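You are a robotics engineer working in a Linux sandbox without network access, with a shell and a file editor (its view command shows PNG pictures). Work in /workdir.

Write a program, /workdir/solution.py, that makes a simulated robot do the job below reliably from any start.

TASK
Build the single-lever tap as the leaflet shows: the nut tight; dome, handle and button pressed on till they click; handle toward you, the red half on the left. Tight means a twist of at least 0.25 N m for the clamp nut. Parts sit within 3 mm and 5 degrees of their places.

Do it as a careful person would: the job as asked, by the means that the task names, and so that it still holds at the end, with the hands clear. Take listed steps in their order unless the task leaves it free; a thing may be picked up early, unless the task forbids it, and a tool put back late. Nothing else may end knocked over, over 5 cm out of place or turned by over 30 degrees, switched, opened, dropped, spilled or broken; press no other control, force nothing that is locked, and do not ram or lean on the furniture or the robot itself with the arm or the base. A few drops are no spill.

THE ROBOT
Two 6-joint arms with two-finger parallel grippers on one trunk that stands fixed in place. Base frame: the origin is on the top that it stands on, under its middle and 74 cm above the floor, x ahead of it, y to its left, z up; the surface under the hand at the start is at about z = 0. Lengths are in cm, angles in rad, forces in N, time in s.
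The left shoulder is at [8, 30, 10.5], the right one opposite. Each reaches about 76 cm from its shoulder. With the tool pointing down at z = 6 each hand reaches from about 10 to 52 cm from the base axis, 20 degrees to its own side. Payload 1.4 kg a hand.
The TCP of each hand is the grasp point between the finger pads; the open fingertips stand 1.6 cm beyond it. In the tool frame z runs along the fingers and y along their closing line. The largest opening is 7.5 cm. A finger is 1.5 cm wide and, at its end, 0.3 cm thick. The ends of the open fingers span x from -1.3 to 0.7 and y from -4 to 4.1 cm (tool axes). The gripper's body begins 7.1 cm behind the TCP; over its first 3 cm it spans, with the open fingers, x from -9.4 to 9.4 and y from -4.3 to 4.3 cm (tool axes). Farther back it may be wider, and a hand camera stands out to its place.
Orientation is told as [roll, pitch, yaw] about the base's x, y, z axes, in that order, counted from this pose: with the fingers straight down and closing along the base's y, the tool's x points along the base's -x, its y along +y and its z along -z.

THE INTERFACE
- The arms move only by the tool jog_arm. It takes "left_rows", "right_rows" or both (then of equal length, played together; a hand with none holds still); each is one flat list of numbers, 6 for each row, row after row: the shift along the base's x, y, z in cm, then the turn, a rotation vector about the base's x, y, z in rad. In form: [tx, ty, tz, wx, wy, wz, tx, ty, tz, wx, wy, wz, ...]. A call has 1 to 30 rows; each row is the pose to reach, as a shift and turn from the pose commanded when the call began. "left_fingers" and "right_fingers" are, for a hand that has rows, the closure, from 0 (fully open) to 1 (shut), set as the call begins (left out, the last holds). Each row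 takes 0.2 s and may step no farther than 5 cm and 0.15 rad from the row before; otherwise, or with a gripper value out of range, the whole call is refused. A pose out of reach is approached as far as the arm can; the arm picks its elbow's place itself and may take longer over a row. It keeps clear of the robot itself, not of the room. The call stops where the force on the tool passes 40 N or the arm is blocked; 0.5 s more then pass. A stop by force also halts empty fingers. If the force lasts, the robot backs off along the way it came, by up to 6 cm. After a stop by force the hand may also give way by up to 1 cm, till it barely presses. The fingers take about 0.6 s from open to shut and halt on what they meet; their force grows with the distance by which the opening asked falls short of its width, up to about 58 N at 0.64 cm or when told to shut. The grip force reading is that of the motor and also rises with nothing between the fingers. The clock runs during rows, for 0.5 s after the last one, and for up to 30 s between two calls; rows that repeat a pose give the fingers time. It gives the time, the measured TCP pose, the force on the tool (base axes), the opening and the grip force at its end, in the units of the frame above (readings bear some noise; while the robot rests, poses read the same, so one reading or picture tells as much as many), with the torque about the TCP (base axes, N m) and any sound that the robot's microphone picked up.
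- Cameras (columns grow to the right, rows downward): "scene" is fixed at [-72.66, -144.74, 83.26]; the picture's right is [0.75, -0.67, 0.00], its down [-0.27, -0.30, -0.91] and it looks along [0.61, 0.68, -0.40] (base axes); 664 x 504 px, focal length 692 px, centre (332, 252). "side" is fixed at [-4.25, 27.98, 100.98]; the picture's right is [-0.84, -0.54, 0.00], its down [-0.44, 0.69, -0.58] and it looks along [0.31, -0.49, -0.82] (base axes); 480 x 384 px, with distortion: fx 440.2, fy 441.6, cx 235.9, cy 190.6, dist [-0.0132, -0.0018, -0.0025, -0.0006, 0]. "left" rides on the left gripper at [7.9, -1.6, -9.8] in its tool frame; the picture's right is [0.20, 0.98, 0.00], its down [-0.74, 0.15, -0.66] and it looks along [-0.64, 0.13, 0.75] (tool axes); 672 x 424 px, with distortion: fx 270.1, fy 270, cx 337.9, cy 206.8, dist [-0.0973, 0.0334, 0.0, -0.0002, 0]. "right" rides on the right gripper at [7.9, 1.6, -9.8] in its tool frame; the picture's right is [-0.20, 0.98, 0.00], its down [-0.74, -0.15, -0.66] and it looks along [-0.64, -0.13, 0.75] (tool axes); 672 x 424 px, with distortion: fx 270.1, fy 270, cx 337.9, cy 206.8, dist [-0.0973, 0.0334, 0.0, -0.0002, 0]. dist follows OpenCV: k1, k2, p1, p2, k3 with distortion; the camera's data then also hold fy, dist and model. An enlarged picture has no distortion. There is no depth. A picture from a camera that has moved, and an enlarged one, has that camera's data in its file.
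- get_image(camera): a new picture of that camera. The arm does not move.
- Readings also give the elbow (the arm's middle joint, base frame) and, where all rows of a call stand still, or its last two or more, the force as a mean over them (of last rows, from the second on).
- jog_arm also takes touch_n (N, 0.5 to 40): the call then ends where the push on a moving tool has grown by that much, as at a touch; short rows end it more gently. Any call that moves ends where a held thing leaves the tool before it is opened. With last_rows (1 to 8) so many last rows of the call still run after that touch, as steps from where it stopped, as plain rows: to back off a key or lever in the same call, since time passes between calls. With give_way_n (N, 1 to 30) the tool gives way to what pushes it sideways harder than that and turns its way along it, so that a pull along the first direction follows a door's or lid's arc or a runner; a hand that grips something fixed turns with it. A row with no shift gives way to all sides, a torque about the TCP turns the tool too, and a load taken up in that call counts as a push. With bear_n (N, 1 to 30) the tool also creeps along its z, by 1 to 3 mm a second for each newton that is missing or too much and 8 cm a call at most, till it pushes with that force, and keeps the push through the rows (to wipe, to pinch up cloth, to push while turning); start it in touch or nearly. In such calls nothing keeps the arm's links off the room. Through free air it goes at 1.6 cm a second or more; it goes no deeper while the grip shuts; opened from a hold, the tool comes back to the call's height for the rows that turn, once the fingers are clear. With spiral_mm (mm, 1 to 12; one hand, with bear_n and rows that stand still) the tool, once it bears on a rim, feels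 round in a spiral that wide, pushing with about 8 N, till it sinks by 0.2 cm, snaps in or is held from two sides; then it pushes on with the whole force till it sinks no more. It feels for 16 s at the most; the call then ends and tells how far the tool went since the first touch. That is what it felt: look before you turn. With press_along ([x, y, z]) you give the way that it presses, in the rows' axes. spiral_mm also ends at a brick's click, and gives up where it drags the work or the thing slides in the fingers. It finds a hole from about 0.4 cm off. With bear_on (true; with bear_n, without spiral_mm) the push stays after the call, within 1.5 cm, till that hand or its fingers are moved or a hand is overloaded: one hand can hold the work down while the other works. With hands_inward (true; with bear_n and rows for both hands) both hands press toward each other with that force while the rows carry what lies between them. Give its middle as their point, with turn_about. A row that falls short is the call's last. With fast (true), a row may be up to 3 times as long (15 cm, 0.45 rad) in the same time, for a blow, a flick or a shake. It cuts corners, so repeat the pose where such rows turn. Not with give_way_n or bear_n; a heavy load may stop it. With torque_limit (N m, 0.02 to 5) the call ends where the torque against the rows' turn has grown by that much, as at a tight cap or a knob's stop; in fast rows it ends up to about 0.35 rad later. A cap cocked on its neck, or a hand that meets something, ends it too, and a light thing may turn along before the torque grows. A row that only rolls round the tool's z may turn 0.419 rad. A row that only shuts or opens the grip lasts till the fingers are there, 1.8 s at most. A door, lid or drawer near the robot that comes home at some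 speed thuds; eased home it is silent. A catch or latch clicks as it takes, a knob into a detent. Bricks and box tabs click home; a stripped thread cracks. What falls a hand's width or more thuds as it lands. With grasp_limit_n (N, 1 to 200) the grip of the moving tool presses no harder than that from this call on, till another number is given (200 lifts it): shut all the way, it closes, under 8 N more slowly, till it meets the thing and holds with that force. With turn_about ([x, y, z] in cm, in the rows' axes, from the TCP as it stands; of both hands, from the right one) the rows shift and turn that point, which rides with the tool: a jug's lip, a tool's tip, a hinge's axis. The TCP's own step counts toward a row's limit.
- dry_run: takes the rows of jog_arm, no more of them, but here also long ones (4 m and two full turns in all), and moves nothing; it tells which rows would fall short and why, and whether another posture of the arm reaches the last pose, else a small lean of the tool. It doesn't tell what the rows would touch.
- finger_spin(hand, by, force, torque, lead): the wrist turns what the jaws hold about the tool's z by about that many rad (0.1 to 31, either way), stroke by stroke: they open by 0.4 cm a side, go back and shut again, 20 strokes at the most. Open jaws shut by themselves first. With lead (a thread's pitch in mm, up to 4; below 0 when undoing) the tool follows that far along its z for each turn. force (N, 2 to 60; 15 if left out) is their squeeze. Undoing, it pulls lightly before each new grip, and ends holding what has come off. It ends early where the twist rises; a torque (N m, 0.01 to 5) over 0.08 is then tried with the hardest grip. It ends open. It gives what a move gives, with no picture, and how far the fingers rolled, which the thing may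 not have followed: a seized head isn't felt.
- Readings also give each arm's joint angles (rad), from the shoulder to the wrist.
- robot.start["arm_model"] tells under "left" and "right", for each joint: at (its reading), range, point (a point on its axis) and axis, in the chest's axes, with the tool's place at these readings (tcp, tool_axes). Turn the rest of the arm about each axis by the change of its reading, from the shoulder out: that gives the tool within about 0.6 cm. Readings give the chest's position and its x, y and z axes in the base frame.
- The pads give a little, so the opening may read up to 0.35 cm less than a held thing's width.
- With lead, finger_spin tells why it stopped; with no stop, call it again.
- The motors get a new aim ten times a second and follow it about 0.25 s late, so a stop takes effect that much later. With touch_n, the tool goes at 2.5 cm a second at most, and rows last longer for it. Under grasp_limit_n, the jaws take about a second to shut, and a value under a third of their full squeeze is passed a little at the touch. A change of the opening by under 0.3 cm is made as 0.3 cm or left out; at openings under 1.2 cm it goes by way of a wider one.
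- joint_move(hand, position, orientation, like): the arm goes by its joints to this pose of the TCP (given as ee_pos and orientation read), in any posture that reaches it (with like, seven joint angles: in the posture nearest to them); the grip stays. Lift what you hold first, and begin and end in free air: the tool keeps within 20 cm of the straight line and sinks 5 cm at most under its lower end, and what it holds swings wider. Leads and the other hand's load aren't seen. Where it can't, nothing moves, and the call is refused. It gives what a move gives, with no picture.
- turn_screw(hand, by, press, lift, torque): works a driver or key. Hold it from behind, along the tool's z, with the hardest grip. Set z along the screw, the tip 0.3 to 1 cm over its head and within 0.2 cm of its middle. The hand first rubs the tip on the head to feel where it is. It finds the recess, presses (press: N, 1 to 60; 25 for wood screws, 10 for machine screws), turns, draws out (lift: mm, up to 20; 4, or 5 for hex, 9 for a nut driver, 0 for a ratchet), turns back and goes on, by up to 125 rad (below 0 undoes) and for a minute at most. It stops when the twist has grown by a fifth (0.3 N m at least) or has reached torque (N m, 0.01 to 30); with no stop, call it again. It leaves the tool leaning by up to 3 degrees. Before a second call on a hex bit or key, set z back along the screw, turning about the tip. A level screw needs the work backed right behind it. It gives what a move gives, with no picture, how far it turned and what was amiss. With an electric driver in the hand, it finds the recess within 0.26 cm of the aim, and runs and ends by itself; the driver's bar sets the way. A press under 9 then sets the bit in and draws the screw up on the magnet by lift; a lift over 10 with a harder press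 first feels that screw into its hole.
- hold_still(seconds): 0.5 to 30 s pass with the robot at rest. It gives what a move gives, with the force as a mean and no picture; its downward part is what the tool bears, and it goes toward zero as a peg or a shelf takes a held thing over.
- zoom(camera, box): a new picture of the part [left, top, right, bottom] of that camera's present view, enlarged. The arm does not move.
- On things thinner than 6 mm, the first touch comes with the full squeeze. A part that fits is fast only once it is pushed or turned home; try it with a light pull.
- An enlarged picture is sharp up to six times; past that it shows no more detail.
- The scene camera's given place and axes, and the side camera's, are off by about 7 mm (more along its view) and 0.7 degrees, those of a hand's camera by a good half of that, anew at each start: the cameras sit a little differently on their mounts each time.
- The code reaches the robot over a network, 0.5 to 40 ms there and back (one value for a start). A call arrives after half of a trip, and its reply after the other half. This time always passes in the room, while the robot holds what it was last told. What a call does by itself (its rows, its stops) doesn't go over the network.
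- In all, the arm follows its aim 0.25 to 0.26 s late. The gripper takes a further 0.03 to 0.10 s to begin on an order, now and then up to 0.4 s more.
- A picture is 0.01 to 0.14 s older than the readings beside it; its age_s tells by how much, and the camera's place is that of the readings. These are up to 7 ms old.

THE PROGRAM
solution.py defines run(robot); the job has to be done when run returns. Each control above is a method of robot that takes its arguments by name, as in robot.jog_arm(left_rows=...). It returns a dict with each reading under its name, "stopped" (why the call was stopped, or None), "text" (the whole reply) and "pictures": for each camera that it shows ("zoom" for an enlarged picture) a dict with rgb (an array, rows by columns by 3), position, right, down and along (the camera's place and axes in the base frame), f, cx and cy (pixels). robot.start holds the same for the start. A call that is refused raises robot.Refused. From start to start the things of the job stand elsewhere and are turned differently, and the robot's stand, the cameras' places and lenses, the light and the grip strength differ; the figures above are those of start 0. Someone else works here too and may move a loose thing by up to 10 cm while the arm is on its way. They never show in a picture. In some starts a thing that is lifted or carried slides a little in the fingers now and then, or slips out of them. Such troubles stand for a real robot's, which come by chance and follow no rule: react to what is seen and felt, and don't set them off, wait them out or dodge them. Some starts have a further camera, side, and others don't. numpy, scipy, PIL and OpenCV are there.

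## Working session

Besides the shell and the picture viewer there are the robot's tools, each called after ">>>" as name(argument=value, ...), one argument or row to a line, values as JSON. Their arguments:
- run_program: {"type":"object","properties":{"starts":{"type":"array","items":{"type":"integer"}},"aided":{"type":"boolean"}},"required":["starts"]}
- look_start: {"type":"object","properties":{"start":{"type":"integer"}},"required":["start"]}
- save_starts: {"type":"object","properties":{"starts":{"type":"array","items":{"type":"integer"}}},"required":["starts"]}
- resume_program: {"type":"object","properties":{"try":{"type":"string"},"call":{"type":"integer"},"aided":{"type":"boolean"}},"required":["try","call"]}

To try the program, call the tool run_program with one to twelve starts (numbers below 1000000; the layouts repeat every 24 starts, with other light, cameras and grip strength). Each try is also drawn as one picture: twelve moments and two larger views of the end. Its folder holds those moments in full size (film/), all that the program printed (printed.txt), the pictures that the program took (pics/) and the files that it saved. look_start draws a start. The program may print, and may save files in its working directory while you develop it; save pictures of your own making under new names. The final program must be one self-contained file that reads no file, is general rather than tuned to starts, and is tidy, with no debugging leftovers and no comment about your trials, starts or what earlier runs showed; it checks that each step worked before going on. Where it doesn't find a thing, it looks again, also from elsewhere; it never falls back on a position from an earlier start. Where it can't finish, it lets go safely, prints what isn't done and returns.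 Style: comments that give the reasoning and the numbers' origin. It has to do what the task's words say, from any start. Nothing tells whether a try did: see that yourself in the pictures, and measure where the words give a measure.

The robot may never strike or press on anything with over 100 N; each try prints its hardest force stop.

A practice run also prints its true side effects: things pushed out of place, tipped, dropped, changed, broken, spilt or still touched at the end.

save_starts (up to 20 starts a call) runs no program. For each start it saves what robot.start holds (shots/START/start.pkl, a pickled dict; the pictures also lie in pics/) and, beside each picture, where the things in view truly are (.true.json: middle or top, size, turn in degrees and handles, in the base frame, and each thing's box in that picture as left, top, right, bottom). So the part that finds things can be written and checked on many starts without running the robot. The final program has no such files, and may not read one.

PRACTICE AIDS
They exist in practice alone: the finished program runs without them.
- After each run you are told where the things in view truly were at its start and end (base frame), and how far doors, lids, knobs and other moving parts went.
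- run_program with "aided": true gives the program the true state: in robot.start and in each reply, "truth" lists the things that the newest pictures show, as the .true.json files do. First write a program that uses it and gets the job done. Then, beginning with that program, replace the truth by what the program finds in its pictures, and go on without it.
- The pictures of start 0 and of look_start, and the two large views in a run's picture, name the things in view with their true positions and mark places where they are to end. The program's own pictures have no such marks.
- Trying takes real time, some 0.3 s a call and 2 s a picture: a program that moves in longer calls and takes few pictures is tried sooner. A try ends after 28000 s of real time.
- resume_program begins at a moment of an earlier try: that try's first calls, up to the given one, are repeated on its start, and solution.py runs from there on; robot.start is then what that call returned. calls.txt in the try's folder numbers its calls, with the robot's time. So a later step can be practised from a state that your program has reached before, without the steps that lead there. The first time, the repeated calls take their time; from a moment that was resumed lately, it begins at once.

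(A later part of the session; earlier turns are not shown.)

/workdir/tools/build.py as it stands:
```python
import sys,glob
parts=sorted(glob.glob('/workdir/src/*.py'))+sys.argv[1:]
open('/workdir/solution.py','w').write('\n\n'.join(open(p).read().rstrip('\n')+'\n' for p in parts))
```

```bash
cd /workdir && python tools/build.py && cp solution.py /tmp/final_c21b.py && rm -rf /tmp/src_c21b && cp -r src /tmp/src_c21b && python -c "import solution; print('ok')" && diff /tmp/final_c21a.py solution.py | head -90
```

```text
ok
676,677c676,693
<     swung = [start @ flat_pose(0, 0, 0, turn) for turn in np.arange(-12, 13) * 0.01]
<     return likeliest([refine([view], shape_of(kind), A, covariance, (6, 4, 2), prior=T) for A in swung])
---
>     poses = [start @ flat_pose(0, 0, 0, turn) for turn in np.arange(-12, 13) * 0.01]
>     return likeliest([refine([view], shape_of(kind), A, covariance, (6, 4, 2), prior=T) for A in poses])
> 
> 
> def search_hanging(view, T, tool, others):
>     """Finds a spout that was held at T and has swung far about the pads, or slid up to 2 cm along them.
> 
>     Its tube then rolls toward the plane of the swing, so here too the hub is fitted first.
>     """
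>     pads, to_world = tool @ pose(p=(0, 0, 1)), np.kron(np.eye(2), tool[:3, :3])
>     poses = [pads @ pose(rot([0, swing, 0]), (0, 0, slid)) @ inv(pads) @ T
>              for swing in np.arange(-12, 13) * 0.1 for slid in (0, 1, 2)]
>     covariance = to_world @ np.diag(np.array([0.75, 0.1, 0.75, 0.02, 0.17, 0.02]) ** 2) @ to_world.T
>     hub = search(view, Shape(pieces_of("spout", 48)[0]), poses, covariance, others, keep=12).T
>     fits = [refine([view], shape_of("spout"), hub @ flat_pose(0, 0, 0, turn), spread(0.05, 0.02), (6, 4, 2), others)
>             for turn in np.arange(-30, 31) * 0.02]
>     # A tube behind the hub hardly shows, so of equal fits the least rolled one wins.
>     return max(fits, key=lambda fit: fit.score - 0.1 * norm(gap(fit.T, hub)[3:]))
1244a1261,1263
>             if kind == "spout" and not by_tube and fit.score < 0.8:
>                 hanging = search_hanging(view, T, tool, others)
>                 fit = fit.or_better(hanging) if hanging.score > Thing.SURE else fit
2504a2524,2528
> def swung(arm, planned):
>     """Whether the held part has turned so far from how it was held that the hand needs another pose."""
>     return norm(gap(arm.in_hand, planned)[3:]) > 0.15
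> 
> 
2563,2564c2587
<         # A part that has swung on the way needs another pose of the hand, and that may not be free here.
<         if norm(gap(arm.in_hand, planned)[3:]) < 0.15:
---
>         if not swung(arm, planned):
2624a2648,2652
>     def check_way(self):
>         way = np.array([self.tool_at(z) for z in (max(self.step.seat, LOWEST), self.step.part.entry)])
>         if not np.isfinite(self.cost_at(way, self.arm.held_width + 0.8)).all():
>             raise Setback(f"the {self.step.kind} has slid too far in the fingers")
> 
2630a2659
>         planned = self.arm.in_hand
2632a2662,2663
>         if swung(self.arm, planned):
>             self.check_way()
2638,2640c2669
<         way = np.array([self.tool_at(z) for z in (max(self.step.seat, LOWEST), entry)])
<         if not np.isfinite(self.cost_at(way, self.arm.held_width + 0.8)).all():
<             raise Setback(f"the {self.step.kind} has slid too far in the fingers")
---
>         self.check_way()
```

>>> run_program(
  starts=[8040,8041,8042,8043,8044,8045,8046,8047,8048,8049,8050,8051],
)

```text
start 8040: the program ran to its end; ended at 1048 s after 527 calls; force stops 0; side effects: none; picture: runs/058_start8040/film.png
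truly, at the start (base frame, cm): base ring middle [28.4, -24.1, 0.6], turned -95.0 degrees; glide ring middle [18.0, 5.1, 1.8], turned -12.0 degrees; tap spout middle [48.3, 15.0, 2.0], turned 94.0 degrees; glide ring middle [16.1, -3.7, 1.8], turned -12.0 degrees; tap cartridge middle [57.5, -49.3, 3.0], turned 61.0 degrees; clamp nut middle [22.6, -35.9, 1.3], turned -31.0 degrees; dome cover middle [25.8, -64.2, 1.8], turned 6.0 degrees; tap handle middle [27.0, -46.1, 1.7], turned 131.0 degrees; red and blue button middle [41.3, -34.2, 0.5], turned -99.0 degrees; single-lever tap leaflet middle [60.0, -20.2, 13.3], turned -88.0 degrees; peg board middle [41.2, 4.9, 2.9], turned -96.0 degrees; ribbed board middle [17.0, 0.7, 0.8], turned -102.0 degrees
truly, at the end (base frame, cm): base ring middle [37.0, -25.5, 2.3], turned -150.0 degrees; glide ring middle [36.9, -25.5, 8.3], turned -150.0 degrees; tap spout middle [29.4, -25.5, 7.7], turned -90.0 degrees; glide ring middle [37.0, -25.5, 3.1], turned -135.0 degrees; tap cartridge middle [36.8, -25.5, 11.0], turned -90.0 degrees; clamp nut middle [37.0, -25.5, 10.5], turned -58.0 degrees; dome cover middle [37.0, -25.5, 10.4], turned 83.0 degrees; tap handle middle [33.8, -25.5, 14.4], turned -91.0 degrees; red and blue button middle [36.9, -25.5, 15.2], turned -91.0 degrees
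base ring: the base ring isn't where it was
The tap is built.

start 8041: the program ran to its end; ended at 904 s after 486 calls; force stops 0; side effects: none; picture: runs/058_start8041/film.png
truly, at the start (base frame, cm): base ring middle [22.2, 22.4, 0.6], turned -46.0 degrees; glide ring middle [24.4, 47.5, 1.8], turned -25.0 degrees; tap spout middle [48.9, 24.3, 2.6], turned 6.0 degrees; glide ring middle [20.6, 39.4, 1.8], turned -25.0 degrees; tap cartridge middle [47.5, -21.3, 3.0], turned 175.0 degrees; clamp nut middle [49.7, -0.3, 1.3], turned 81.0 degrees; dome cover middle [16.2, -2.0, 1.8], turned 102.0 degrees; tap handle middle [39.4, -5.4, 1.7], turned -14.0 degrees; red and blue button middle [44.6, 16.9, 0.5], turned 9.0 degrees; peg board middle [47.7, 47.8, 2.9], turned -102.0 degrees; ribbed board middle [22.5, 43.5, 0.8], turned -115.0 degrees; single-lever tap leaflet middle [65.8, 13.1, 13.3], turned -90.0 degrees
truly, at the end (base frame, cm): base ring middle [37.0, 14.5, 2.3], turned -15.0 degrees; glide ring middle [37.0, 14.5, 3.1], turned -58.0 degrees; tap spout middle [29.4, 14.3, 7.7], turned -89.0 degrees; glide ring middle [37.0, 14.5, 8.4], turned -39.0 degrees; tap cartridge middle [36.8, 14.5, 11.0], turned -91.0 degrees; clamp nut middle [37.0, 14.5, 10.5], turned 71.0 degrees; dome cover middle [37.0, 14.5, 10.4], turned 150.0 degrees; tap handle middle [33.8, 14.5, 14.4], turned -90.0 degrees; red and blue button middle [36.9, 14.5, 15.2], turned -90.0 degrees; ribbed board middle [22.5, 43.5, 0.8], turned -115.0 degrees; peg board middle [47.7, 47.8, 2.9], turned -102.0 degrees
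The tap is built.

start 8042: the program ran to its end; ended at 943 s after 497 calls; force stops 0; side effects: none; picture: runs/058_start8042/film.png
truly, at the start (base frame, cm): base ring middle [25.0, 32.8, 0.6], turned -165.0 degrees; glide ring middle [50.7, 51.9, 1.8], turned -25.0 degrees; tap spout middle [64.7, 36.3, 5.8], turned 145.0 degrees; glide ring middle [46.8, 43.8, 1.8], turned -25.0 degrees; tap cartridge middle [30.0, -9.3, 3.0], turned 42.0 degrees; clamp nut middle [38.3, 8.0, 1.3], turned -78.0 degrees; dome cover middle [21.2, 16.6, 1.8], turned 29.0 degrees; tap handle middle [50.3, 21.9, 1.7], turned -174.0 degrees; red and blue button middle [24.0, -0.9, 0.5], turned -22.0 degrees; ribbed board middle [48.7, 47.8, 0.8], turned -115.0 degrees; peg board middle [64.1, 35.4, 2.9], turned -125.0 degrees; single-lever tap leaflet middle [56.2, 0.8, 13.3], turned -137.0 degrees
truly, at the end (base frame, cm): base ring middle [36.5, 19.5, 2.3], turned 135.0 degrees; glide ring middle [36.4, 19.4, 8.3], turned -52.0 degrees; tap spout middle [31.0, 24.8, 7.7], turned -135.0 degrees; glide ring middle [36.5, 19.5, 3.1], turned -45.0 degrees; tap cartridge middle [36.2, 19.6, 11.0], turned -135.0 degrees; clamp nut middle [36.4, 19.4, 10.5], turned -85.0 degrees; dome cover middle [36.4, 19.4, 10.4], turned 80.0 degrees; tap handle middle [34.2, 21.7, 14.4], turned -136.0 degrees; red and blue button middle [36.4, 19.5, 15.2], turned -135.0 degrees; ribbed board middle [48.7, 47.8, 0.8], turned -115.0 degrees
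The tap is built.

start 8043: the program ran to its end; ended at 1045 s after 546 calls; force stops 0; side effects: none; picture: runs/058_start8043/film.png
truly, at the start (base frame, cm): base ring middle [34.1, 34.5, 0.6], turned 62.0 degrees; glide ring middle [57.6, 48.4, 1.8], turned -39.0 degrees; tap spout middle [64.4, 37.4, 5.8], turned 142.0 degrees; glide ring middle [52.0, 41.4, 1.8], turned -39.0 degrees; tap cartridge middle [43.8, 15.3, 3.0], turned 77.0 degrees; clamp nut middle [16.3, -5.4, 1.3], turned 47.0 degrees; dome cover middle [26.8, 27.0, 1.8], turned 170.0 degrees; tap handle middle [24.8, 6.1, 1.7], turned -155.0 degrees; red and blue button middle [16.7, 11.0, 0.5], turned -135.0 degrees; ribbed board middle [54.8, 44.9, 0.8], turned -129.0 degrees; peg board middle [63.7, 36.5, 2.9], turned -128.0 degrees; single-lever tap leaflet middle [52.3, -1.5, 13.3], turned -132.0 degrees
truly, at the end (base frame, cm): base ring middle [36.4, 19.5, 2.3], turned 31.0 degrees; glide ring middle [36.4, 19.5, 8.3], turned -55.0 degrees; tap spout middle [31.2, 25.0, 7.7], turned -137.0 degrees; glide ring middle [36.4, 19.4, 3.1], turned -35.0 degrees; clamp nut middle [36.4, 19.4, 10.5], turned 84.0 degrees; dome cover middle [36.4, 19.4, 10.4], turned -171.0 degrees; tap handle middle [34.2, 21.6, 14.4], turned -136.0 degrees; red and blue button middle [36.4, 19.4, 15.2], turned -136.0 degrees; single-lever tap leaflet middle [52.3, -1.5, 13.3], turned -132.0 degrees
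The tap is built.

start 8044: the program ran to its end; ended at 954 s after 518 calls; force stops 0; side effects: none; picture: runs/058_start8044/film.png
truly, at the start (base frame, cm): base ring middle [41.0, 35.4, 0.6], turned -45.0 degrees; glide ring middle [46.5, 56.2, 1.8], turned -31.0 degrees; tap spout middle [40.4, 33.7, 2.3], turned 143.0 degrees; glide ring middle [41.8, 48.4, 1.8], turned -31.0 degrees; tap cartridge middle [49.2, 19.5, 3.0], turned 69.0 degrees; clamp nut middle [19.5, 12.8, 1.3], turned -163.0 degrees; dome cover middle [26.1, -1.1, 1.8], turned 112.0 degrees; tap handle middle [42.1, 10.0, 1.7], turned -43.0 degrees; red and blue button middle [32.2, 10.1, 0.5], turned -65.0 degrees; peg board middle [62.6, 35.7, 2.9], turned -135.0 degrees; ribbed board middle [44.1, 52.3, 0.8], turned -121.0 degrees; single-lever tap leaflet middle [50.9, -5.2, 13.3], turned -136.0 degrees
truly, at the end (base frame, cm): base ring middle [36.4, 19.5, 2.3], turned -75.0 degrees; glide ring middle [36.4, 19.5, 8.3], turned -60.0 degrees; tap spout middle [31.0, 24.8, 7.7], turned -135.0 degrees; glide ring middle [36.4, 19.4, 3.1], turned -46.0 degrees; tap cartridge middle [36.2, 19.6, 11.0], turned -136.0 degrees; clamp nut middle [36.4, 19.4, 10.5], turned -117.0 degrees; dome cover middle [36.4, 19.4, 10.4], turned 143.0 degrees; tap handle middle [34.1, 21.7, 14.4], turned -135.0 degrees; red and blue button middle [36.3, 19.5, 15.2], turned -135.0 degrees; single-lever tap leaflet middle [50.9, -5.2, 13.3], turned -136.0 degrees; ribbed board middle [44.1, 52.3, 0.8], turned -121.0 degrees
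handle: stopped in row 8 (left hand): the held thing left the tool; the commanded pose is now the measured one
The tap is built.

start 8045: the program ran to its end; ended at 1129 s after 582 calls; force stops 0; side effects: none; picture: runs/058_start8045/film.png
truly, at the start (base frame, cm): base ring middle [25.4, -7.8, 0.6], turned -132.0 degrees; glide ring middle [18.1, 22.8, 1.8], turned -8.0 degrees; tap spout middle [55.9, 37.5, 2.0], turned 167.0 degrees; glide ring middle [16.8, 13.9, 1.8], turned -8.0 degrees; tap cartridge middle [37.3, -36.0, 3.0], turned 142.0 degrees; clamp nut middle [32.6, -22.1, 1.3], turned -57.0 degrees; dome cover middle [44.7, -20.9, 1.8], turned -33.0 degrees; tap handle middle [48.5, 5.2, 1.7], turned -58.0 degrees; red and blue button middle [31.3, -15.9, 0.5], turned -98.0 degrees; peg board middle [50.2, 25.4, 2.9], turned -90.0 degrees; ribbed board middle [17.5, 18.4, 0.8], turned -98.0 degrees; single-lever tap leaflet middle [66.4, -7.6, 13.3], turned -91.0 degrees
truly, at the end (base frame, cm): base ring middle [37.0, -5.5, 2.3], turned -135.0 degrees; glide ring middle [37.0, -5.5, 8.4], turned -124.0 degrees; tap spout middle [29.4, -5.5, 7.7], turned -90.0 degrees; glide ring middle [37.0, -5.5, 3.1], turned -43.0 degrees; tap cartridge middle [36.8, -5.5, 11.0], turned -91.0 degrees; clamp nut middle [37.0, -5.5, 10.5], turned -44.0 degrees; dome cover middle [37.0, -5.5, 10.4], turned -7.0 degrees; tap handle middle [33.8, -5.5, 14.4], turned -91.0 degrees; red and blue button middle [37.0, -5.5, 15.2], turned -90.0 degrees; ribbed board middle [17.5, 18.4, 0.8], turned -98.0 degrees
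glide ring: stopped in row 9 (right hand): the held thing left the tool; the commanded pose is now the measured one
handle: stopped in row 6 (right hand): the held thing left the tool; the commanded pose is now the measured one
The tap is built.

start 8046: the program ran to its end; ended at 932 s after 503 calls; force stops 0; side effects: none; picture: runs/058_start8046/film.png
truly, at the start (base frame, cm): base ring middle [26.6, 37.3, 0.6], turned 148.0 degrees; glide ring middle [33.1, 58.0, 1.8], turned -6.0 degrees; tap spout middle [21.1, 57.1, 2.6], turned -178.0 degrees; glide ring middle [32.1, 49.0, 1.8], turned -6.0 degrees; tap cartridge middle [14.4, 1.3, 3.0], turned 159.0 degrees; clamp nut middle [25.7, 19.0, 1.3], turned -61.0 degrees; dome cover middle [30.1, -10.7, 1.8], turned -155.0 degrees; tap handle middle [47.5, 21.8, 1.7], turned -73.0 degrees; red and blue button middle [41.6, -7.2, 0.5], turned 12.0 degrees; peg board middle [44.0, 54.5, 2.9], turned -90.0 degrees; ribbed board middle [32.6, 53.5, 0.8], turned -96.0 degrees; single-lever tap leaflet middle [66.2, 12.8, 13.3], turned -91.0 degrees
truly, at the end (base frame, cm): base ring middle [37.0, 24.5, 2.3], turned 113.0 degrees; glide ring middle [36.9, 24.5, 8.3], turned -30.0 degrees; tap spout middle [29.4, 24.5, 7.7], turned -90.0 degrees; glide ring middle [37.0, 24.4, 3.1], turned -45.0 degrees; tap cartridge middle [36.8, 24.5, 11.0], turned -90.0 degrees; clamp nut middle [37.0, 24.5, 10.5], turned -11.0 degrees; dome cover middle [37.0, 24.5, 10.4], turned -110.0 degrees; tap handle middle [33.8, 24.6, 14.4], turned -91.0 degrees; red and blue button middle [36.9, 24.5, 15.2], turned -90.0 degrees; ribbed board middle [32.6, 53.5, 0.8], turned -96.0 degrees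; peg board middle [44.0, 54.5, 2.9], turned -90.0 degrees
The tap is built.

start 8047: the program ran to its end; ended at 721 s after 395 calls; force stops 0; side effects: none; picture: runs/058_start8047/film.png
truly, at the start (base frame, cm): base ring middle [2.3, -15.7, 0.6], turned -159.0 degrees; glide ring middle [11.8, -3.2, 1.8], turned 53.0 degrees; tap spout middle [23.8, -27.0, 2.6], turned -112.0 degrees; glide ring middle [19.1, -8.6, 1.8], turned 53.0 degrees; tap cartridge middle [50.5, -28.1, 3.0], turned -65.0 degrees; clamp nut middle [39.9, -43.7, 1.3], turned -60.0 degrees; dome cover middle [66.8, -51.8, 1.8], turned -165.0 degrees; tap handle middle [46.2, -58.3, 1.7], turned -59.0 degrees; red and blue button middle [42.0, -32.4, 0.5], turned 75.0 degrees; single-lever tap leaflet middle [55.9, -10.9, 13.3], turned -39.0 degrees; peg board middle [20.8, 6.0, 2.9], turned -45.0 degrees; ribbed board middle [15.5, -5.9, 0.8], turned -37.0 degrees
truly, at the end (base frame, cm): base ring middle [37.2, -20.2, 2.3], turned -166.0 degrees; glide ring middle [37.1, -20.1, 8.4], turned 127.0 degrees; tap spout middle [31.7, -25.5, 7.7], turned -45.0 degrees; glide ring middle [37.1, -20.1, 3.1], turned 7.0 degrees; tap cartridge middle [37.0, -20.2, 11.0], turned -45.0 degrees; clamp nut middle [37.1, -20.2, 10.5], turned -41.0 degrees; dome cover middle [73.2, -50.5, 1.8], turned -169.0 degrees; tap handle middle [46.2, -58.3, 1.7], turned -59.0 degrees; red and blue button middle [42.0, -32.4, 0.5], turned 75.0 degrees; peg board middle [20.8, 6.0, 2.9], turned -45.0 degrees; ribbed board middle [15.5, -5.9, 0.8], turned -37.0 degrees
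dome: the dome isn't where it was
dome: no hand can get at the dome
dome: no hand can get at the dome
dome: no hand can get at the dome
dome: no hand can get at the dome
dome: no hand can get at the dome
dome: no hand can get at the dome
dome: no hand can get at the dome
dome: no hand can get at the dome
Not done: the dome isn't fitted; the handle isn't fitted; the button isn't fitted.

start 8048: the program ran to its end; ended at 918 s after 495 calls; force stops 0; side effects: none; picture: runs/058_start8048/film.png
truly, at the start (base frame, cm): base ring middle [52.1, 20.3, 0.6], turned 135.0 degrees; glide ring middle [38.5, 51.0, 1.8], turned -16.0 degrees; tap spout middle [65.6, 30.3, 2.6], turned -61.0 degrees; glide ring middle [36.0, 42.4, 1.8], turned -16.0 degrees; tap cartridge middle [25.8, 5.4, 3.0], turned 69.0 degrees; clamp nut middle [43.3, 14.4, 1.3], turned 148.0 degrees; dome cover middle [15.8, 13.6, 1.8], turned 6.0 degrees; tap handle middle [38.5, 30.3, 1.7], turned -41.0 degrees; red and blue button middle [18.1, -7.2, 0.5], turned -168.0 degrees; ribbed board middle [37.3, 46.7, 0.8], turned -106.0 degrees; peg board middle [65.7, 34.7, 2.9], turned -128.0 degrees; single-lever tap leaflet middle [54.0, -1.5, 13.3], turned -136.0 degrees
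truly, at the end (base frame, cm): base ring middle [36.4, 19.5, 2.3], turned 105.0 degrees; glide ring middle [36.4, 19.5, 8.4], turned -59.0 degrees; tap spout middle [31.0, 24.8, 7.7], turned -134.0 degrees; glide ring middle [36.5, 19.4, 3.1], turned -45.0 degrees; tap cartridge middle [36.2, 19.6, 11.0], turned -136.0 degrees; clamp nut middle [36.4, 19.4, 10.5], turned -178.0 degrees; dome cover middle [36.4, 19.4, 10.4], turned 7.0 degrees; tap handle middle [34.1, 21.7, 14.4], turned -135.0 degrees; red and blue button middle [36.3, 19.5, 15.2], turned -135.0 degrees; ribbed board middle [37.3, 46.7, 0.8], turned -106.0 degrees; single-lever tap leaflet middle [54.0, -1.5, 13.3], turned -136.0 degrees
base ring: the base ring isn't where it was
The tap is built.

start 8049: the program ran to its end; ended at 885 s after 482 calls; force stops 0; side effects: none; picture: runs/058_start8049/film.png
truly, at the start (base frame, cm): base ring middle [46.7, 13.2, 0.6], turned -161.0 degrees; glide ring middle [41.0, 53.4, 1.8], turned -12.0 degrees; tap spout middle [55.7, 31.9, 5.8], turned 152.0 degrees; glide ring middle [39.0, 44.6, 1.8], turned -12.0 degrees; tap cartridge middle [22.3, 28.7, 3.0], turned 20.0 degrees; clamp nut middle [22.6, -4.4, 1.3], turned -67.0 degrees; dome cover middle [35.4, -0.6, 1.8], turned 173.0 degrees; tap handle middle [27.7, 8.6, 1.7], turned 68.0 degrees; red and blue button middle [41.0, 7.1, 0.5], turned -89.0 degrees; ribbed board middle [40.0, 49.0, 0.8], turned -102.0 degrees; single-lever tap leaflet middle [60.5, 1.7, 13.3], turned -135.0 degrees; peg board middle [55.2, 30.9, 2.9], turned -118.0 degrees
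truly, at the end (base frame, cm): base ring middle [36.4, 19.4, 2.3], turned 175.0 degrees; glide ring middle [36.4, 19.5, 8.4], turned -69.0 degrees; tap spout middle [31.1, 24.9, 7.7], turned -135.0 degrees; glide ring middle [36.4, 19.4, 3.1], turned -16.0 degrees; tap cartridge middle [36.3, 19.6, 11.0], turned -135.0 degrees; clamp nut middle [36.4, 19.4, 10.5], turned -43.0 degrees; dome cover middle [36.4, 19.4, 10.4], turned -157.0 degrees; tap handle middle [34.2, 21.7, 14.4], turned -135.0 degrees; red and blue button middle [36.4, 19.5, 15.2], turned -135.0 degrees; ribbed board middle [40.0, 49.0, 0.8], turned -102.0 degrees
The tap is built.

start 8050: the program ran to its end; ended at 891 s after 497 calls; force stops 0; side effects: none; picture: runs/058_start8050/film.png
truly, at the start (base frame, cm): base ring middle [18.5, 9.9, 0.6], turned 125.0 degrees; glide ring middle [28.7, 19.2, 1.8], turned 1.0 degrees; tap spout middle [48.9, 29.4, 3.2], turned -121.0 degrees; glide ring middle [28.8, 10.2, 1.8], turned 1.0 degrees; tap cartridge middle [23.2, -31.2, 3.0], turned 135.0 degrees; clamp nut middle [53.5, -35.9, 1.3], turned -8.0 degrees; dome cover middle [34.7, -31.1, 1.8], turned 92.0 degrees; tap handle middle [45.1, -14.5, 1.7], turned -17.0 degrees; red and blue button middle [28.2, -14.8, 0.5], turned -109.0 degrees; peg board middle [42.3, 31.6, 2.9], turned -105.0 degrees; ribbed board middle [28.7, 14.7, 0.8], turned -89.0 degrees; single-lever tap leaflet middle [63.3, -4.2, 13.3], turned -85.0 degrees
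truly, at the end (base frame, cm): base ring middle [37.0, -5.5, 2.3], turned 98.0 degrees; glide ring middle [37.0, -5.5, 8.4], turned -30.0 degrees; tap spout middle [29.4, -5.4, 7.7], turned -91.0 degrees; glide ring middle [37.1, -5.5, 3.1], turned 15.0 degrees; tap cartridge middle [36.8, -5.6, 11.0], turned -90.0 degrees; clamp nut middle [37.0, -5.5, 10.5], turned 24.0 degrees; dome cover middle [37.0, -5.5, 10.4], turned 135.0 degrees; tap handle middle [33.8, -5.6, 14.4], turned -90.0 degrees; red and blue button middle [36.9, -5.6, 15.2], turned -90.0 degrees; peg board middle [42.3, 31.6, 2.9], turned -105.0 degrees; ribbed board middle [28.7, 14.7, 0.8], turned -89.0 degrees
The tap is built.

start 8051: the program ran to its end; ended at 1012 s after 527 calls; force stops 0; side effects: none; picture: runs/058_start8051/film.png
truly, at the start (base frame, cm): base ring middle [33.1, 23.6, 0.6], turned -166.0 degrees; glide ring middle [23.4, 9.3, 1.8], turned -3.0 degrees; tap spout middle [45.3, 9.1, 5.8], turned -180.0 degrees; glide ring middle [22.9, 0.3, 1.8], turned -3.0 degrees; tap cartridge middle [24.1, -11.1, 3.0], turned -106.0 degrees; clamp nut middle [17.3, -20.9, 1.3], turned 121.0 degrees; dome cover middle [35.3, -47.1, 1.8], turned 104.0 degrees; tap handle middle [36.4, -32.2, 1.7], turned -29.0 degrees; red and blue button middle [25.3, -30.8, 0.5], turned -167.0 degrees; single-lever tap leaflet middle [58.7, -26.6, 13.3], turned -96.0 degrees; peg board middle [45.3, 8.0, 2.9], turned -90.0 degrees; ribbed board middle [23.1, 4.8, 0.8], turned -93.0 degrees
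truly, at the end (base frame, cm): base ring middle [37.0, -15.5, 2.3], turned 135.0 degrees; glide ring middle [37.0, -15.5, 8.4], turned -8.0 degrees; tap spout middle [29.4, -15.5, 7.7], turned -90.0 degrees; glide ring middle [37.0, -15.5, 3.1], turned 6.0 degrees; tap cartridge middle [36.8, -15.5, 11.0], turned -89.0 degrees; clamp nut middle [37.0, -15.5, 10.5], turned 31.0 degrees; dome cover middle [37.0, -15.5, 10.4], turned 158.0 degrees; tap handle middle [33.8, -15.5, 14.4], turned -90.0 degrees; red and blue button middle [36.9, -15.5, 15.2], turned -90.0 degrees
handle: the fingers didn't shut on the handle
The tap is built.
```

```bash
cd /workdir && sed -n 134,332p src/h_plan.py; grep -n "def hand_pieces" -A28 src/*.py | cut -d- -f3- | head -70; grep -n "def hand_balls" -A22 src/e_space.py
```

```text
def pose_cost(arm, way, balls, space):
    """How hard it is for the tool to pass the poses along the first axis of `way`; inf if it can't."""
    way = np.asarray(way)
    cost, ok = np.full(way.shape[1:-2], np.inf), way[0, ..., 2, 2] < -0.4
    q, margin = arm.reach(way[:, ok])
    # The tremor and the wind-up for a push need about 0.04 rad of each joint's range.
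    cost[ok] = np.where(margin > 0.04, 0.1 / np.maximum(margin, 0.04) + 0.12 * q[..., 5] ** 2, np.inf).max(0)
    q, ok = q[:, np.isfinite(cost[ok])], np.isfinite(cost)
    # The balls hold about 0.2 cm of spare; to use that up is the last resort.
    gaps = np.min([room(arm, angles, balls, space) for angles in q], 0) if ok.any() else 0
    cost[ok] += np.where(gaps > -0.2, 0.25 / np.maximum(gaps, 0.18) + 25 * np.maximum(0.18 - gaps, 0), np.inf)
    return cost


def taking_costs(arm, kind, T, space, spare, heights=(0, 1.5, HOVER), thin=1):
    """For part poses (..., 4, 4) and each grasp the cost of going there, the fingers wider by `spare`."""
    grasps = grasps_of(kind)
    cost = np.empty(T.shape[:-2] + grasps.cost.shape)
    for width in set(grasps.width):
        these = grasps.width == width
        tool = T[..., None, :, :] @ grasps.G[these]
        cost[..., these] = pose_cost(arm, [over(arm, tool, height) for height in heights],
                                     hand_balls(min(width + spare, FULL_OPENING))[::thin], space)
    return cost


def stack_top(cell, but=None):
    return max([BODY_TOP] + [T[2, 3] + shape_of(thing.kind).vertices[:, 2].max()
                             for thing, T in cell.stack.items() if thing.kind != "spout" and thing is not but])


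def planning_space(cell, arm, but=None):
    return cell.space(arm, but, parked(cell.other(arm)))


class Plan:
    """The cheapest transfer of a thing, given for each arm and grasp the costs of taking it and of going on.

    With `targets`, poses in the tap's axes, the plan ends on the tap; without, on the table.
    """

    def __init__(self, cell, thing, taking, onward, targets=None):
        grasps, T, total = grasps_of(thing.kind), cell.pose_of(thing), taking + onward
        spare, a, number = np.unravel_index(total.argmin(), total.shape)
        self.thing, self.arm, self.cost = thing, cell.arms[a], total.min()
        if self.cost == math.inf:
            # The nearer hand may yet find a way by a closer look.
            self.arm = min(cell.arms, key=lambda arm: norm(arm.kin.base - T[:2, 3]))
        self.grasp, self.width = grasps.G[number], grasps.width[number]
        self.target = None if targets is None else targets[a, number]
        self.opening = min(self.width + SPARES[spare], FULL_OPENING)


def reaching_costs(cell, thing, whim):
    """The cost of taking a thing, for each of the SPARES, arms and grasps.

    The fingers have to get round it, and must meet nothing else as they shut: a push on a rib would
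    turn its board. An arm that has failed at it is shunned, most of all with a like grasp.
    """
    T = cell.pose_of(thing)
    wide = [[taking_costs(arm, thing.kind, T, planning_space(cell, arm), spare) for arm in cell.arms]
            for spare in SPARES]
    shut = [taking_costs(arm, thing.kind, T, planning_space(cell, arm, thing), 0, (0,)) for arm in cell.arms]
    cost = np.maximum(wide, shut) + np.reshape((0, 0.8), (2, 1, 1))
    for plan in thing.failures:
        unlike = np.linalg.norm((grasps_of(thing.kind).G - plan.grasp)[:, :3] * (1, 1, 1, 0.1), axis=(1, 2))
        cost[:, cell.arms.index(plan.arm)] += 1 + 2 * np.exp(-(unlike / 0.5) ** 2)
    return cost + whim * cell.chance.random(cost.shape[1:])


def turning_room(thing):
    """The nut needs room to be turned; 0.8 rad each way gives strokes of a quarter turn at least."""
    return (0, -0.8, 0.8) if thing.kind == "nut" else (0,)


def pushing_cost(cell, arm, step):
    """Beyond 42 cm the arm is so soft that the wind-up for a hard push may count as a blockage."""
    return step.part.click * max(norm(cell.tap[:2, 3] - arm.kin.base) - 42, 0) / 100


def fitting_costs(cell, thing, step):
    """For each arm and grasp the cost of fitting the part with it, and the part's pose on the tap then."""
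    grasps, balls = grasps_of(thing.kind), hand_balls(step.part.width + 0.8)
    G, style = grasps.G, grasps.style
    way = [cell.tap @ flat_pose(0, 0, z, turn) @ G for turn in turning_room(thing)
           for z in (max(LOWEST, step.seat), stack_top(cell, thing) + 1.5)]
    cost = np.array([pose_cost(arm, way, balls, planning_space(cell, arm, thing)) + pushing_cost(cell, arm, step)
                     for arm in cell.arms]) + np.where(style >= 0, grasps.cost, np.inf)
    best = np.tile(np.arange(len(G)), (2, 1))
    for s in () if step.part.keyed else set(style):
        # A round part goes on with whatever turn suits the arm best.
        best[:, style == s] = np.where(style == s, cost, np.inf).argmin(1)[:, None]
    return np.take_along_axis(cost, best, 1), pose(p=(0, 0, step.seat)) @ G[best] @ np.linalg.inv(G)


@functools.cache
def releases(kind):
    """For each rest in SET_DOWN the poses over a spot from which a part settles in it, the level one
    first, and their costs.

    The hand leans by 0.8 rad at most, so a part may have to be let go tipped, or a little over the
    table. One that is upside down gets no farther than onto its side, and has to be taken once more.
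    """
    middle, poses, costs = shape_of(kind, 24).middle, [], []
    sizes = (0.1, 0.2, 0.35, 0.5, 0.7, 1.35, 1.57, 1.8, 2.7)
    tips = [(0, 0)] + list(itertools.product(sizes, np.arange(24) * math.pi / 12))
    for rest, (size, a), drop in itertools.product(SET_DOWN[kind], tips, (0, 0.4, 0.8)):
        T = resting(kind, rot([size * math.cos(a), size * math.sin(a), 0]) @ rest[:3, :3])
        poses.append(shifted(T, drop * UP - apply(T, middle) * (1, 1, 0)))
        costs.append(4 * size + 2 * drop + 3 * abs(apply(poses[-1] - rest, middle)[2]) + 10 * (size > 1))
    return np.reshape(poses, (len(SET_DOWN[kind]), -1, 4, 4)), np.reshape(costs, (len(SET_DOWN[kind]), -1))


@functools.cache
def tipping_costs(kind):
    """For each rest in SET_DOWN and each grasp the cost of the best release that keeps the hand over the table."""
    grasps = grasps_of(kind)
    hands = np.array([carried(G, hand_balls(width + 1)) for G, width in zip(grasps.G, grasps.width)])
    return np.array([np.min([np.where((apply(T, hands[..., :3])[..., 2] - hands[..., 3]).min(1) > 0.1, cost, np.inf)
                             for T, cost in zip(*of_rest)], 0) for of_rest in zip(*releases(kind))])


def free_places(cell, thing):
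    """Eight free spots between the things, where there surely is table, each with twelve turns."""
    bases = np.array([arm.kin.base for arm in cell.arms])
    hull = cv2.convexHull(np.float32([*bases, *(T[:2, 3] for _, T in cell.standing())]))
    spots = np.array([(x, y, 0.5) for x in range(0, 70, 2) for y in range(-70, 71, 2)
                      if cv2.pointPolygonTest(hull, (x, y), True) > -2])
    reach = np.linalg.norm(spots[:, None, :2] - bases, axis=2)
    # Wide gaps are best, and about 38 cm from an arm's foot, or from both; close to the robot is worst.
    worth = np.minimum(cell.space(but=thing).distance(spots) - shape_of(thing.kind, 24).radius, 6)
    worth -= 0.3 * np.abs(reach - 38).min(1) + 0.08 * np.maximum(reach.max(1) - 45, 0)
    worth -= np.maximum(24 - reach.min(1), 0) + np.maximum(20 - spots[:, 0], 0) * (np.abs(spots[:, 1]) < 30)
    places = []
    for _ in range(8):
        spot = spots[worth.argmax()]
        worth[np.linalg.norm(spots - spot, axis=1) < 7] = -np.inf
        places += [flat_pose(*spot[:2], 0, turn) for turn in np.arange(12) * math.pi / 6]
    return np.array(places)


class Detour:
    """The ways of a part onto the tap by the table, with up to three new grips.

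    `lying` is the cost of the rest of the way for each rest in SET_DOWN and each of the `places`,
    `holding` that for each arm and grasp with which the part is first brought to one of them.
    """

    def __init__(self, cell, thing, step):
        kind, grasps = thing.kind, grasps_of(thing.kind)
        self.places, space = free_places(cell, thing), cell.space(but=thing)
        poses = self.places @ releases(kind)[0][:, :1]
        self.free = np.array([space.clearance(carried(T, part_balls(kind, np.eye(4)))) > 1.5 for T in poses])
        # At a free spot every third ball of the hand tells enough; the part itself is in no grasp's way.
        there = np.array([[taking_costs(arm, kind, T, planning_space(cell, arm, thing), SPARES[1], (0, HOVER), 3)
                           for T in poses] for arm in cell.arms]) + np.where(self.free, 0, np.inf)[..., None]
        direct, self.holding = fitting_costs(cell, thing, step)[0], np.inf
        for _ in range(3):
            self.lying = (there + np.minimum(direct, self.holding)[:, None, None]).min((0, 3))
            level = there + self.lying[..., None]
            # For a tipped release the arm's reach is only supposed, so it counts as one more grip.
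            tipped = level.min((2, 3))[..., None] + tipping_costs(kind) + REGRASP
            self.holding = (np.minimum(level.min(2), tipped).min(1) + REGRASP
                            + np.where(grasps.style < 0, grasps.cost, grasps.cost / 3))


def under_spout(cell, thing):
    """Whether a loose part would meet the spout as it is lifted."""
    spout = next(other for other in cell.things if other.kind == "spout")
    if thing is spout or spout.T is None:
        return False
    way = np.concatenate([part_balls(thing.kind, shifted(thing.T, rise * UP)) for rise in (1.5, 3, HOVER)])
    return Space(solids_at("spout", cell.pose_of(spout))).clearance(way) < 0


def plan_fitting(cell, thing, step):
    """The way of a loose part onto the tap: straight, or first to where it can be taken better."""
    taking = reaching_costs(cell, thing, step.whim) + 5 * under_spout(cell, thing)
    direct, targets = fitting_costs(cell, thing, step)
    plans = [Plan(cell, thing, taking, direct, targets)]
    if plans[0].cost > taking.min() + direct.min() + REGRASP + 1:
        plans.append(Plan(cell, thing, taking, Detour(cell, thing, step).holding))
    return min(plans, key=lambda plan: plan.cost)


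def plan_on_tap(cell, step, target, swivel):
    """A grasp for a part that is on the tap, to swivel it or else to push it on to the target."""
    thing, grasps = step.thing, grasps_of(step.kind)
    lowest = shifted(target, max(LOWEST - target[2, 3], 0) * UP)
    way = np.array([cell.tap @ flat_pose(0, 0, 0, turn) @ blend(cell.stack[thing], lowest, share)
                    for share in (0.5, 1) for turn in turning_room(thing)])
    onward = np.array([taking_costs(arm, step.kind, way, planning_space(cell, arm, thing), SPARES[1]).max(0)
                       + pushing_cost(cell, arm, step) for arm in cell.arms])
    onward += np.where(grasps.style < 0, 0 if swivel else np.inf, grasps.cost)
    return Plan(cell, thing, reaching_costs(cell, thing, step.whim), onward,
                np.broadcast_to(target, onward.shape + (4, 4)))
src/c_parts.py:102:def hand_pieces(opening, grow=0.0):
    return [finger(opening, 1, grow), finger(opening, -1, grow),
            block((-9.4 - grow, -6.2 - grow, -8.0), (1.6 + grow, 6.2 + grow, -6.5), BLACK),
            rod((-4.4, 0, -9), (-4.4, 0, -20), 3.0 + grow)]


# The camera mast between the arms: foot, then the pole that leans back.
MAST = [((0, 0, 0), (0, 0, 9), 4.8), ((0, 0, 9), (-16, 0, 55), 2.2), ((-16, 0, 55), (-14, 0, 80), 2.2)]
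84:def hand_balls(opening):
85-    return np.concatenate([finger_balls(opening), PALM_BALLS])
86-
87-
88-def part_balls(kind, T):
89-    points = apply(T, shape_of(kind, 12).vertices)
90-    if kind in ("spout", "handle"):
91-        points = np.concatenate([points[::3], apply(T, shape_of(kind, 12).surface_points(1.6)[0])])
92-    _, first = np.unique(np.round(points / 1.2), axis=0, return_index=True)
93-    return np.c_[points[first], np.full(len(first), 0.1)]
94-
95-
96-def carried(T, balls):
97-    """Balls given in tool axes, for tool poses (..., 4, 4)."""
98-    P = balls[:, :3] @ np.swapaxes(T[..., :3, :3], -1, -2) + T[..., None, :3, 3]
99-    return np.concatenate([P, np.broadcast_to(balls[:, 3:], P.shape[:-1] + (1,))], -1)
100-
101-
102-def link_balls(points):
103-    """Balls along an arm's links, from the points of Kinematics.chain."""
104-    rows = [(0, 1, 0.35, 4.5), (0, 1, 0.7, 4.5), (1, 2, 0, 5.2), (1, 2, 0.25, 4.8), (1, 2, 0.5, 4.3),
105-            (1, 2, 0.75, 4.3), (2, 3, 0, 4.8), (3, 4, 0, 4.2), (3, 4, 0.7, 3.8)]
106-    a, b, t, r = (np.array(column) for column in zip(*rows))
```

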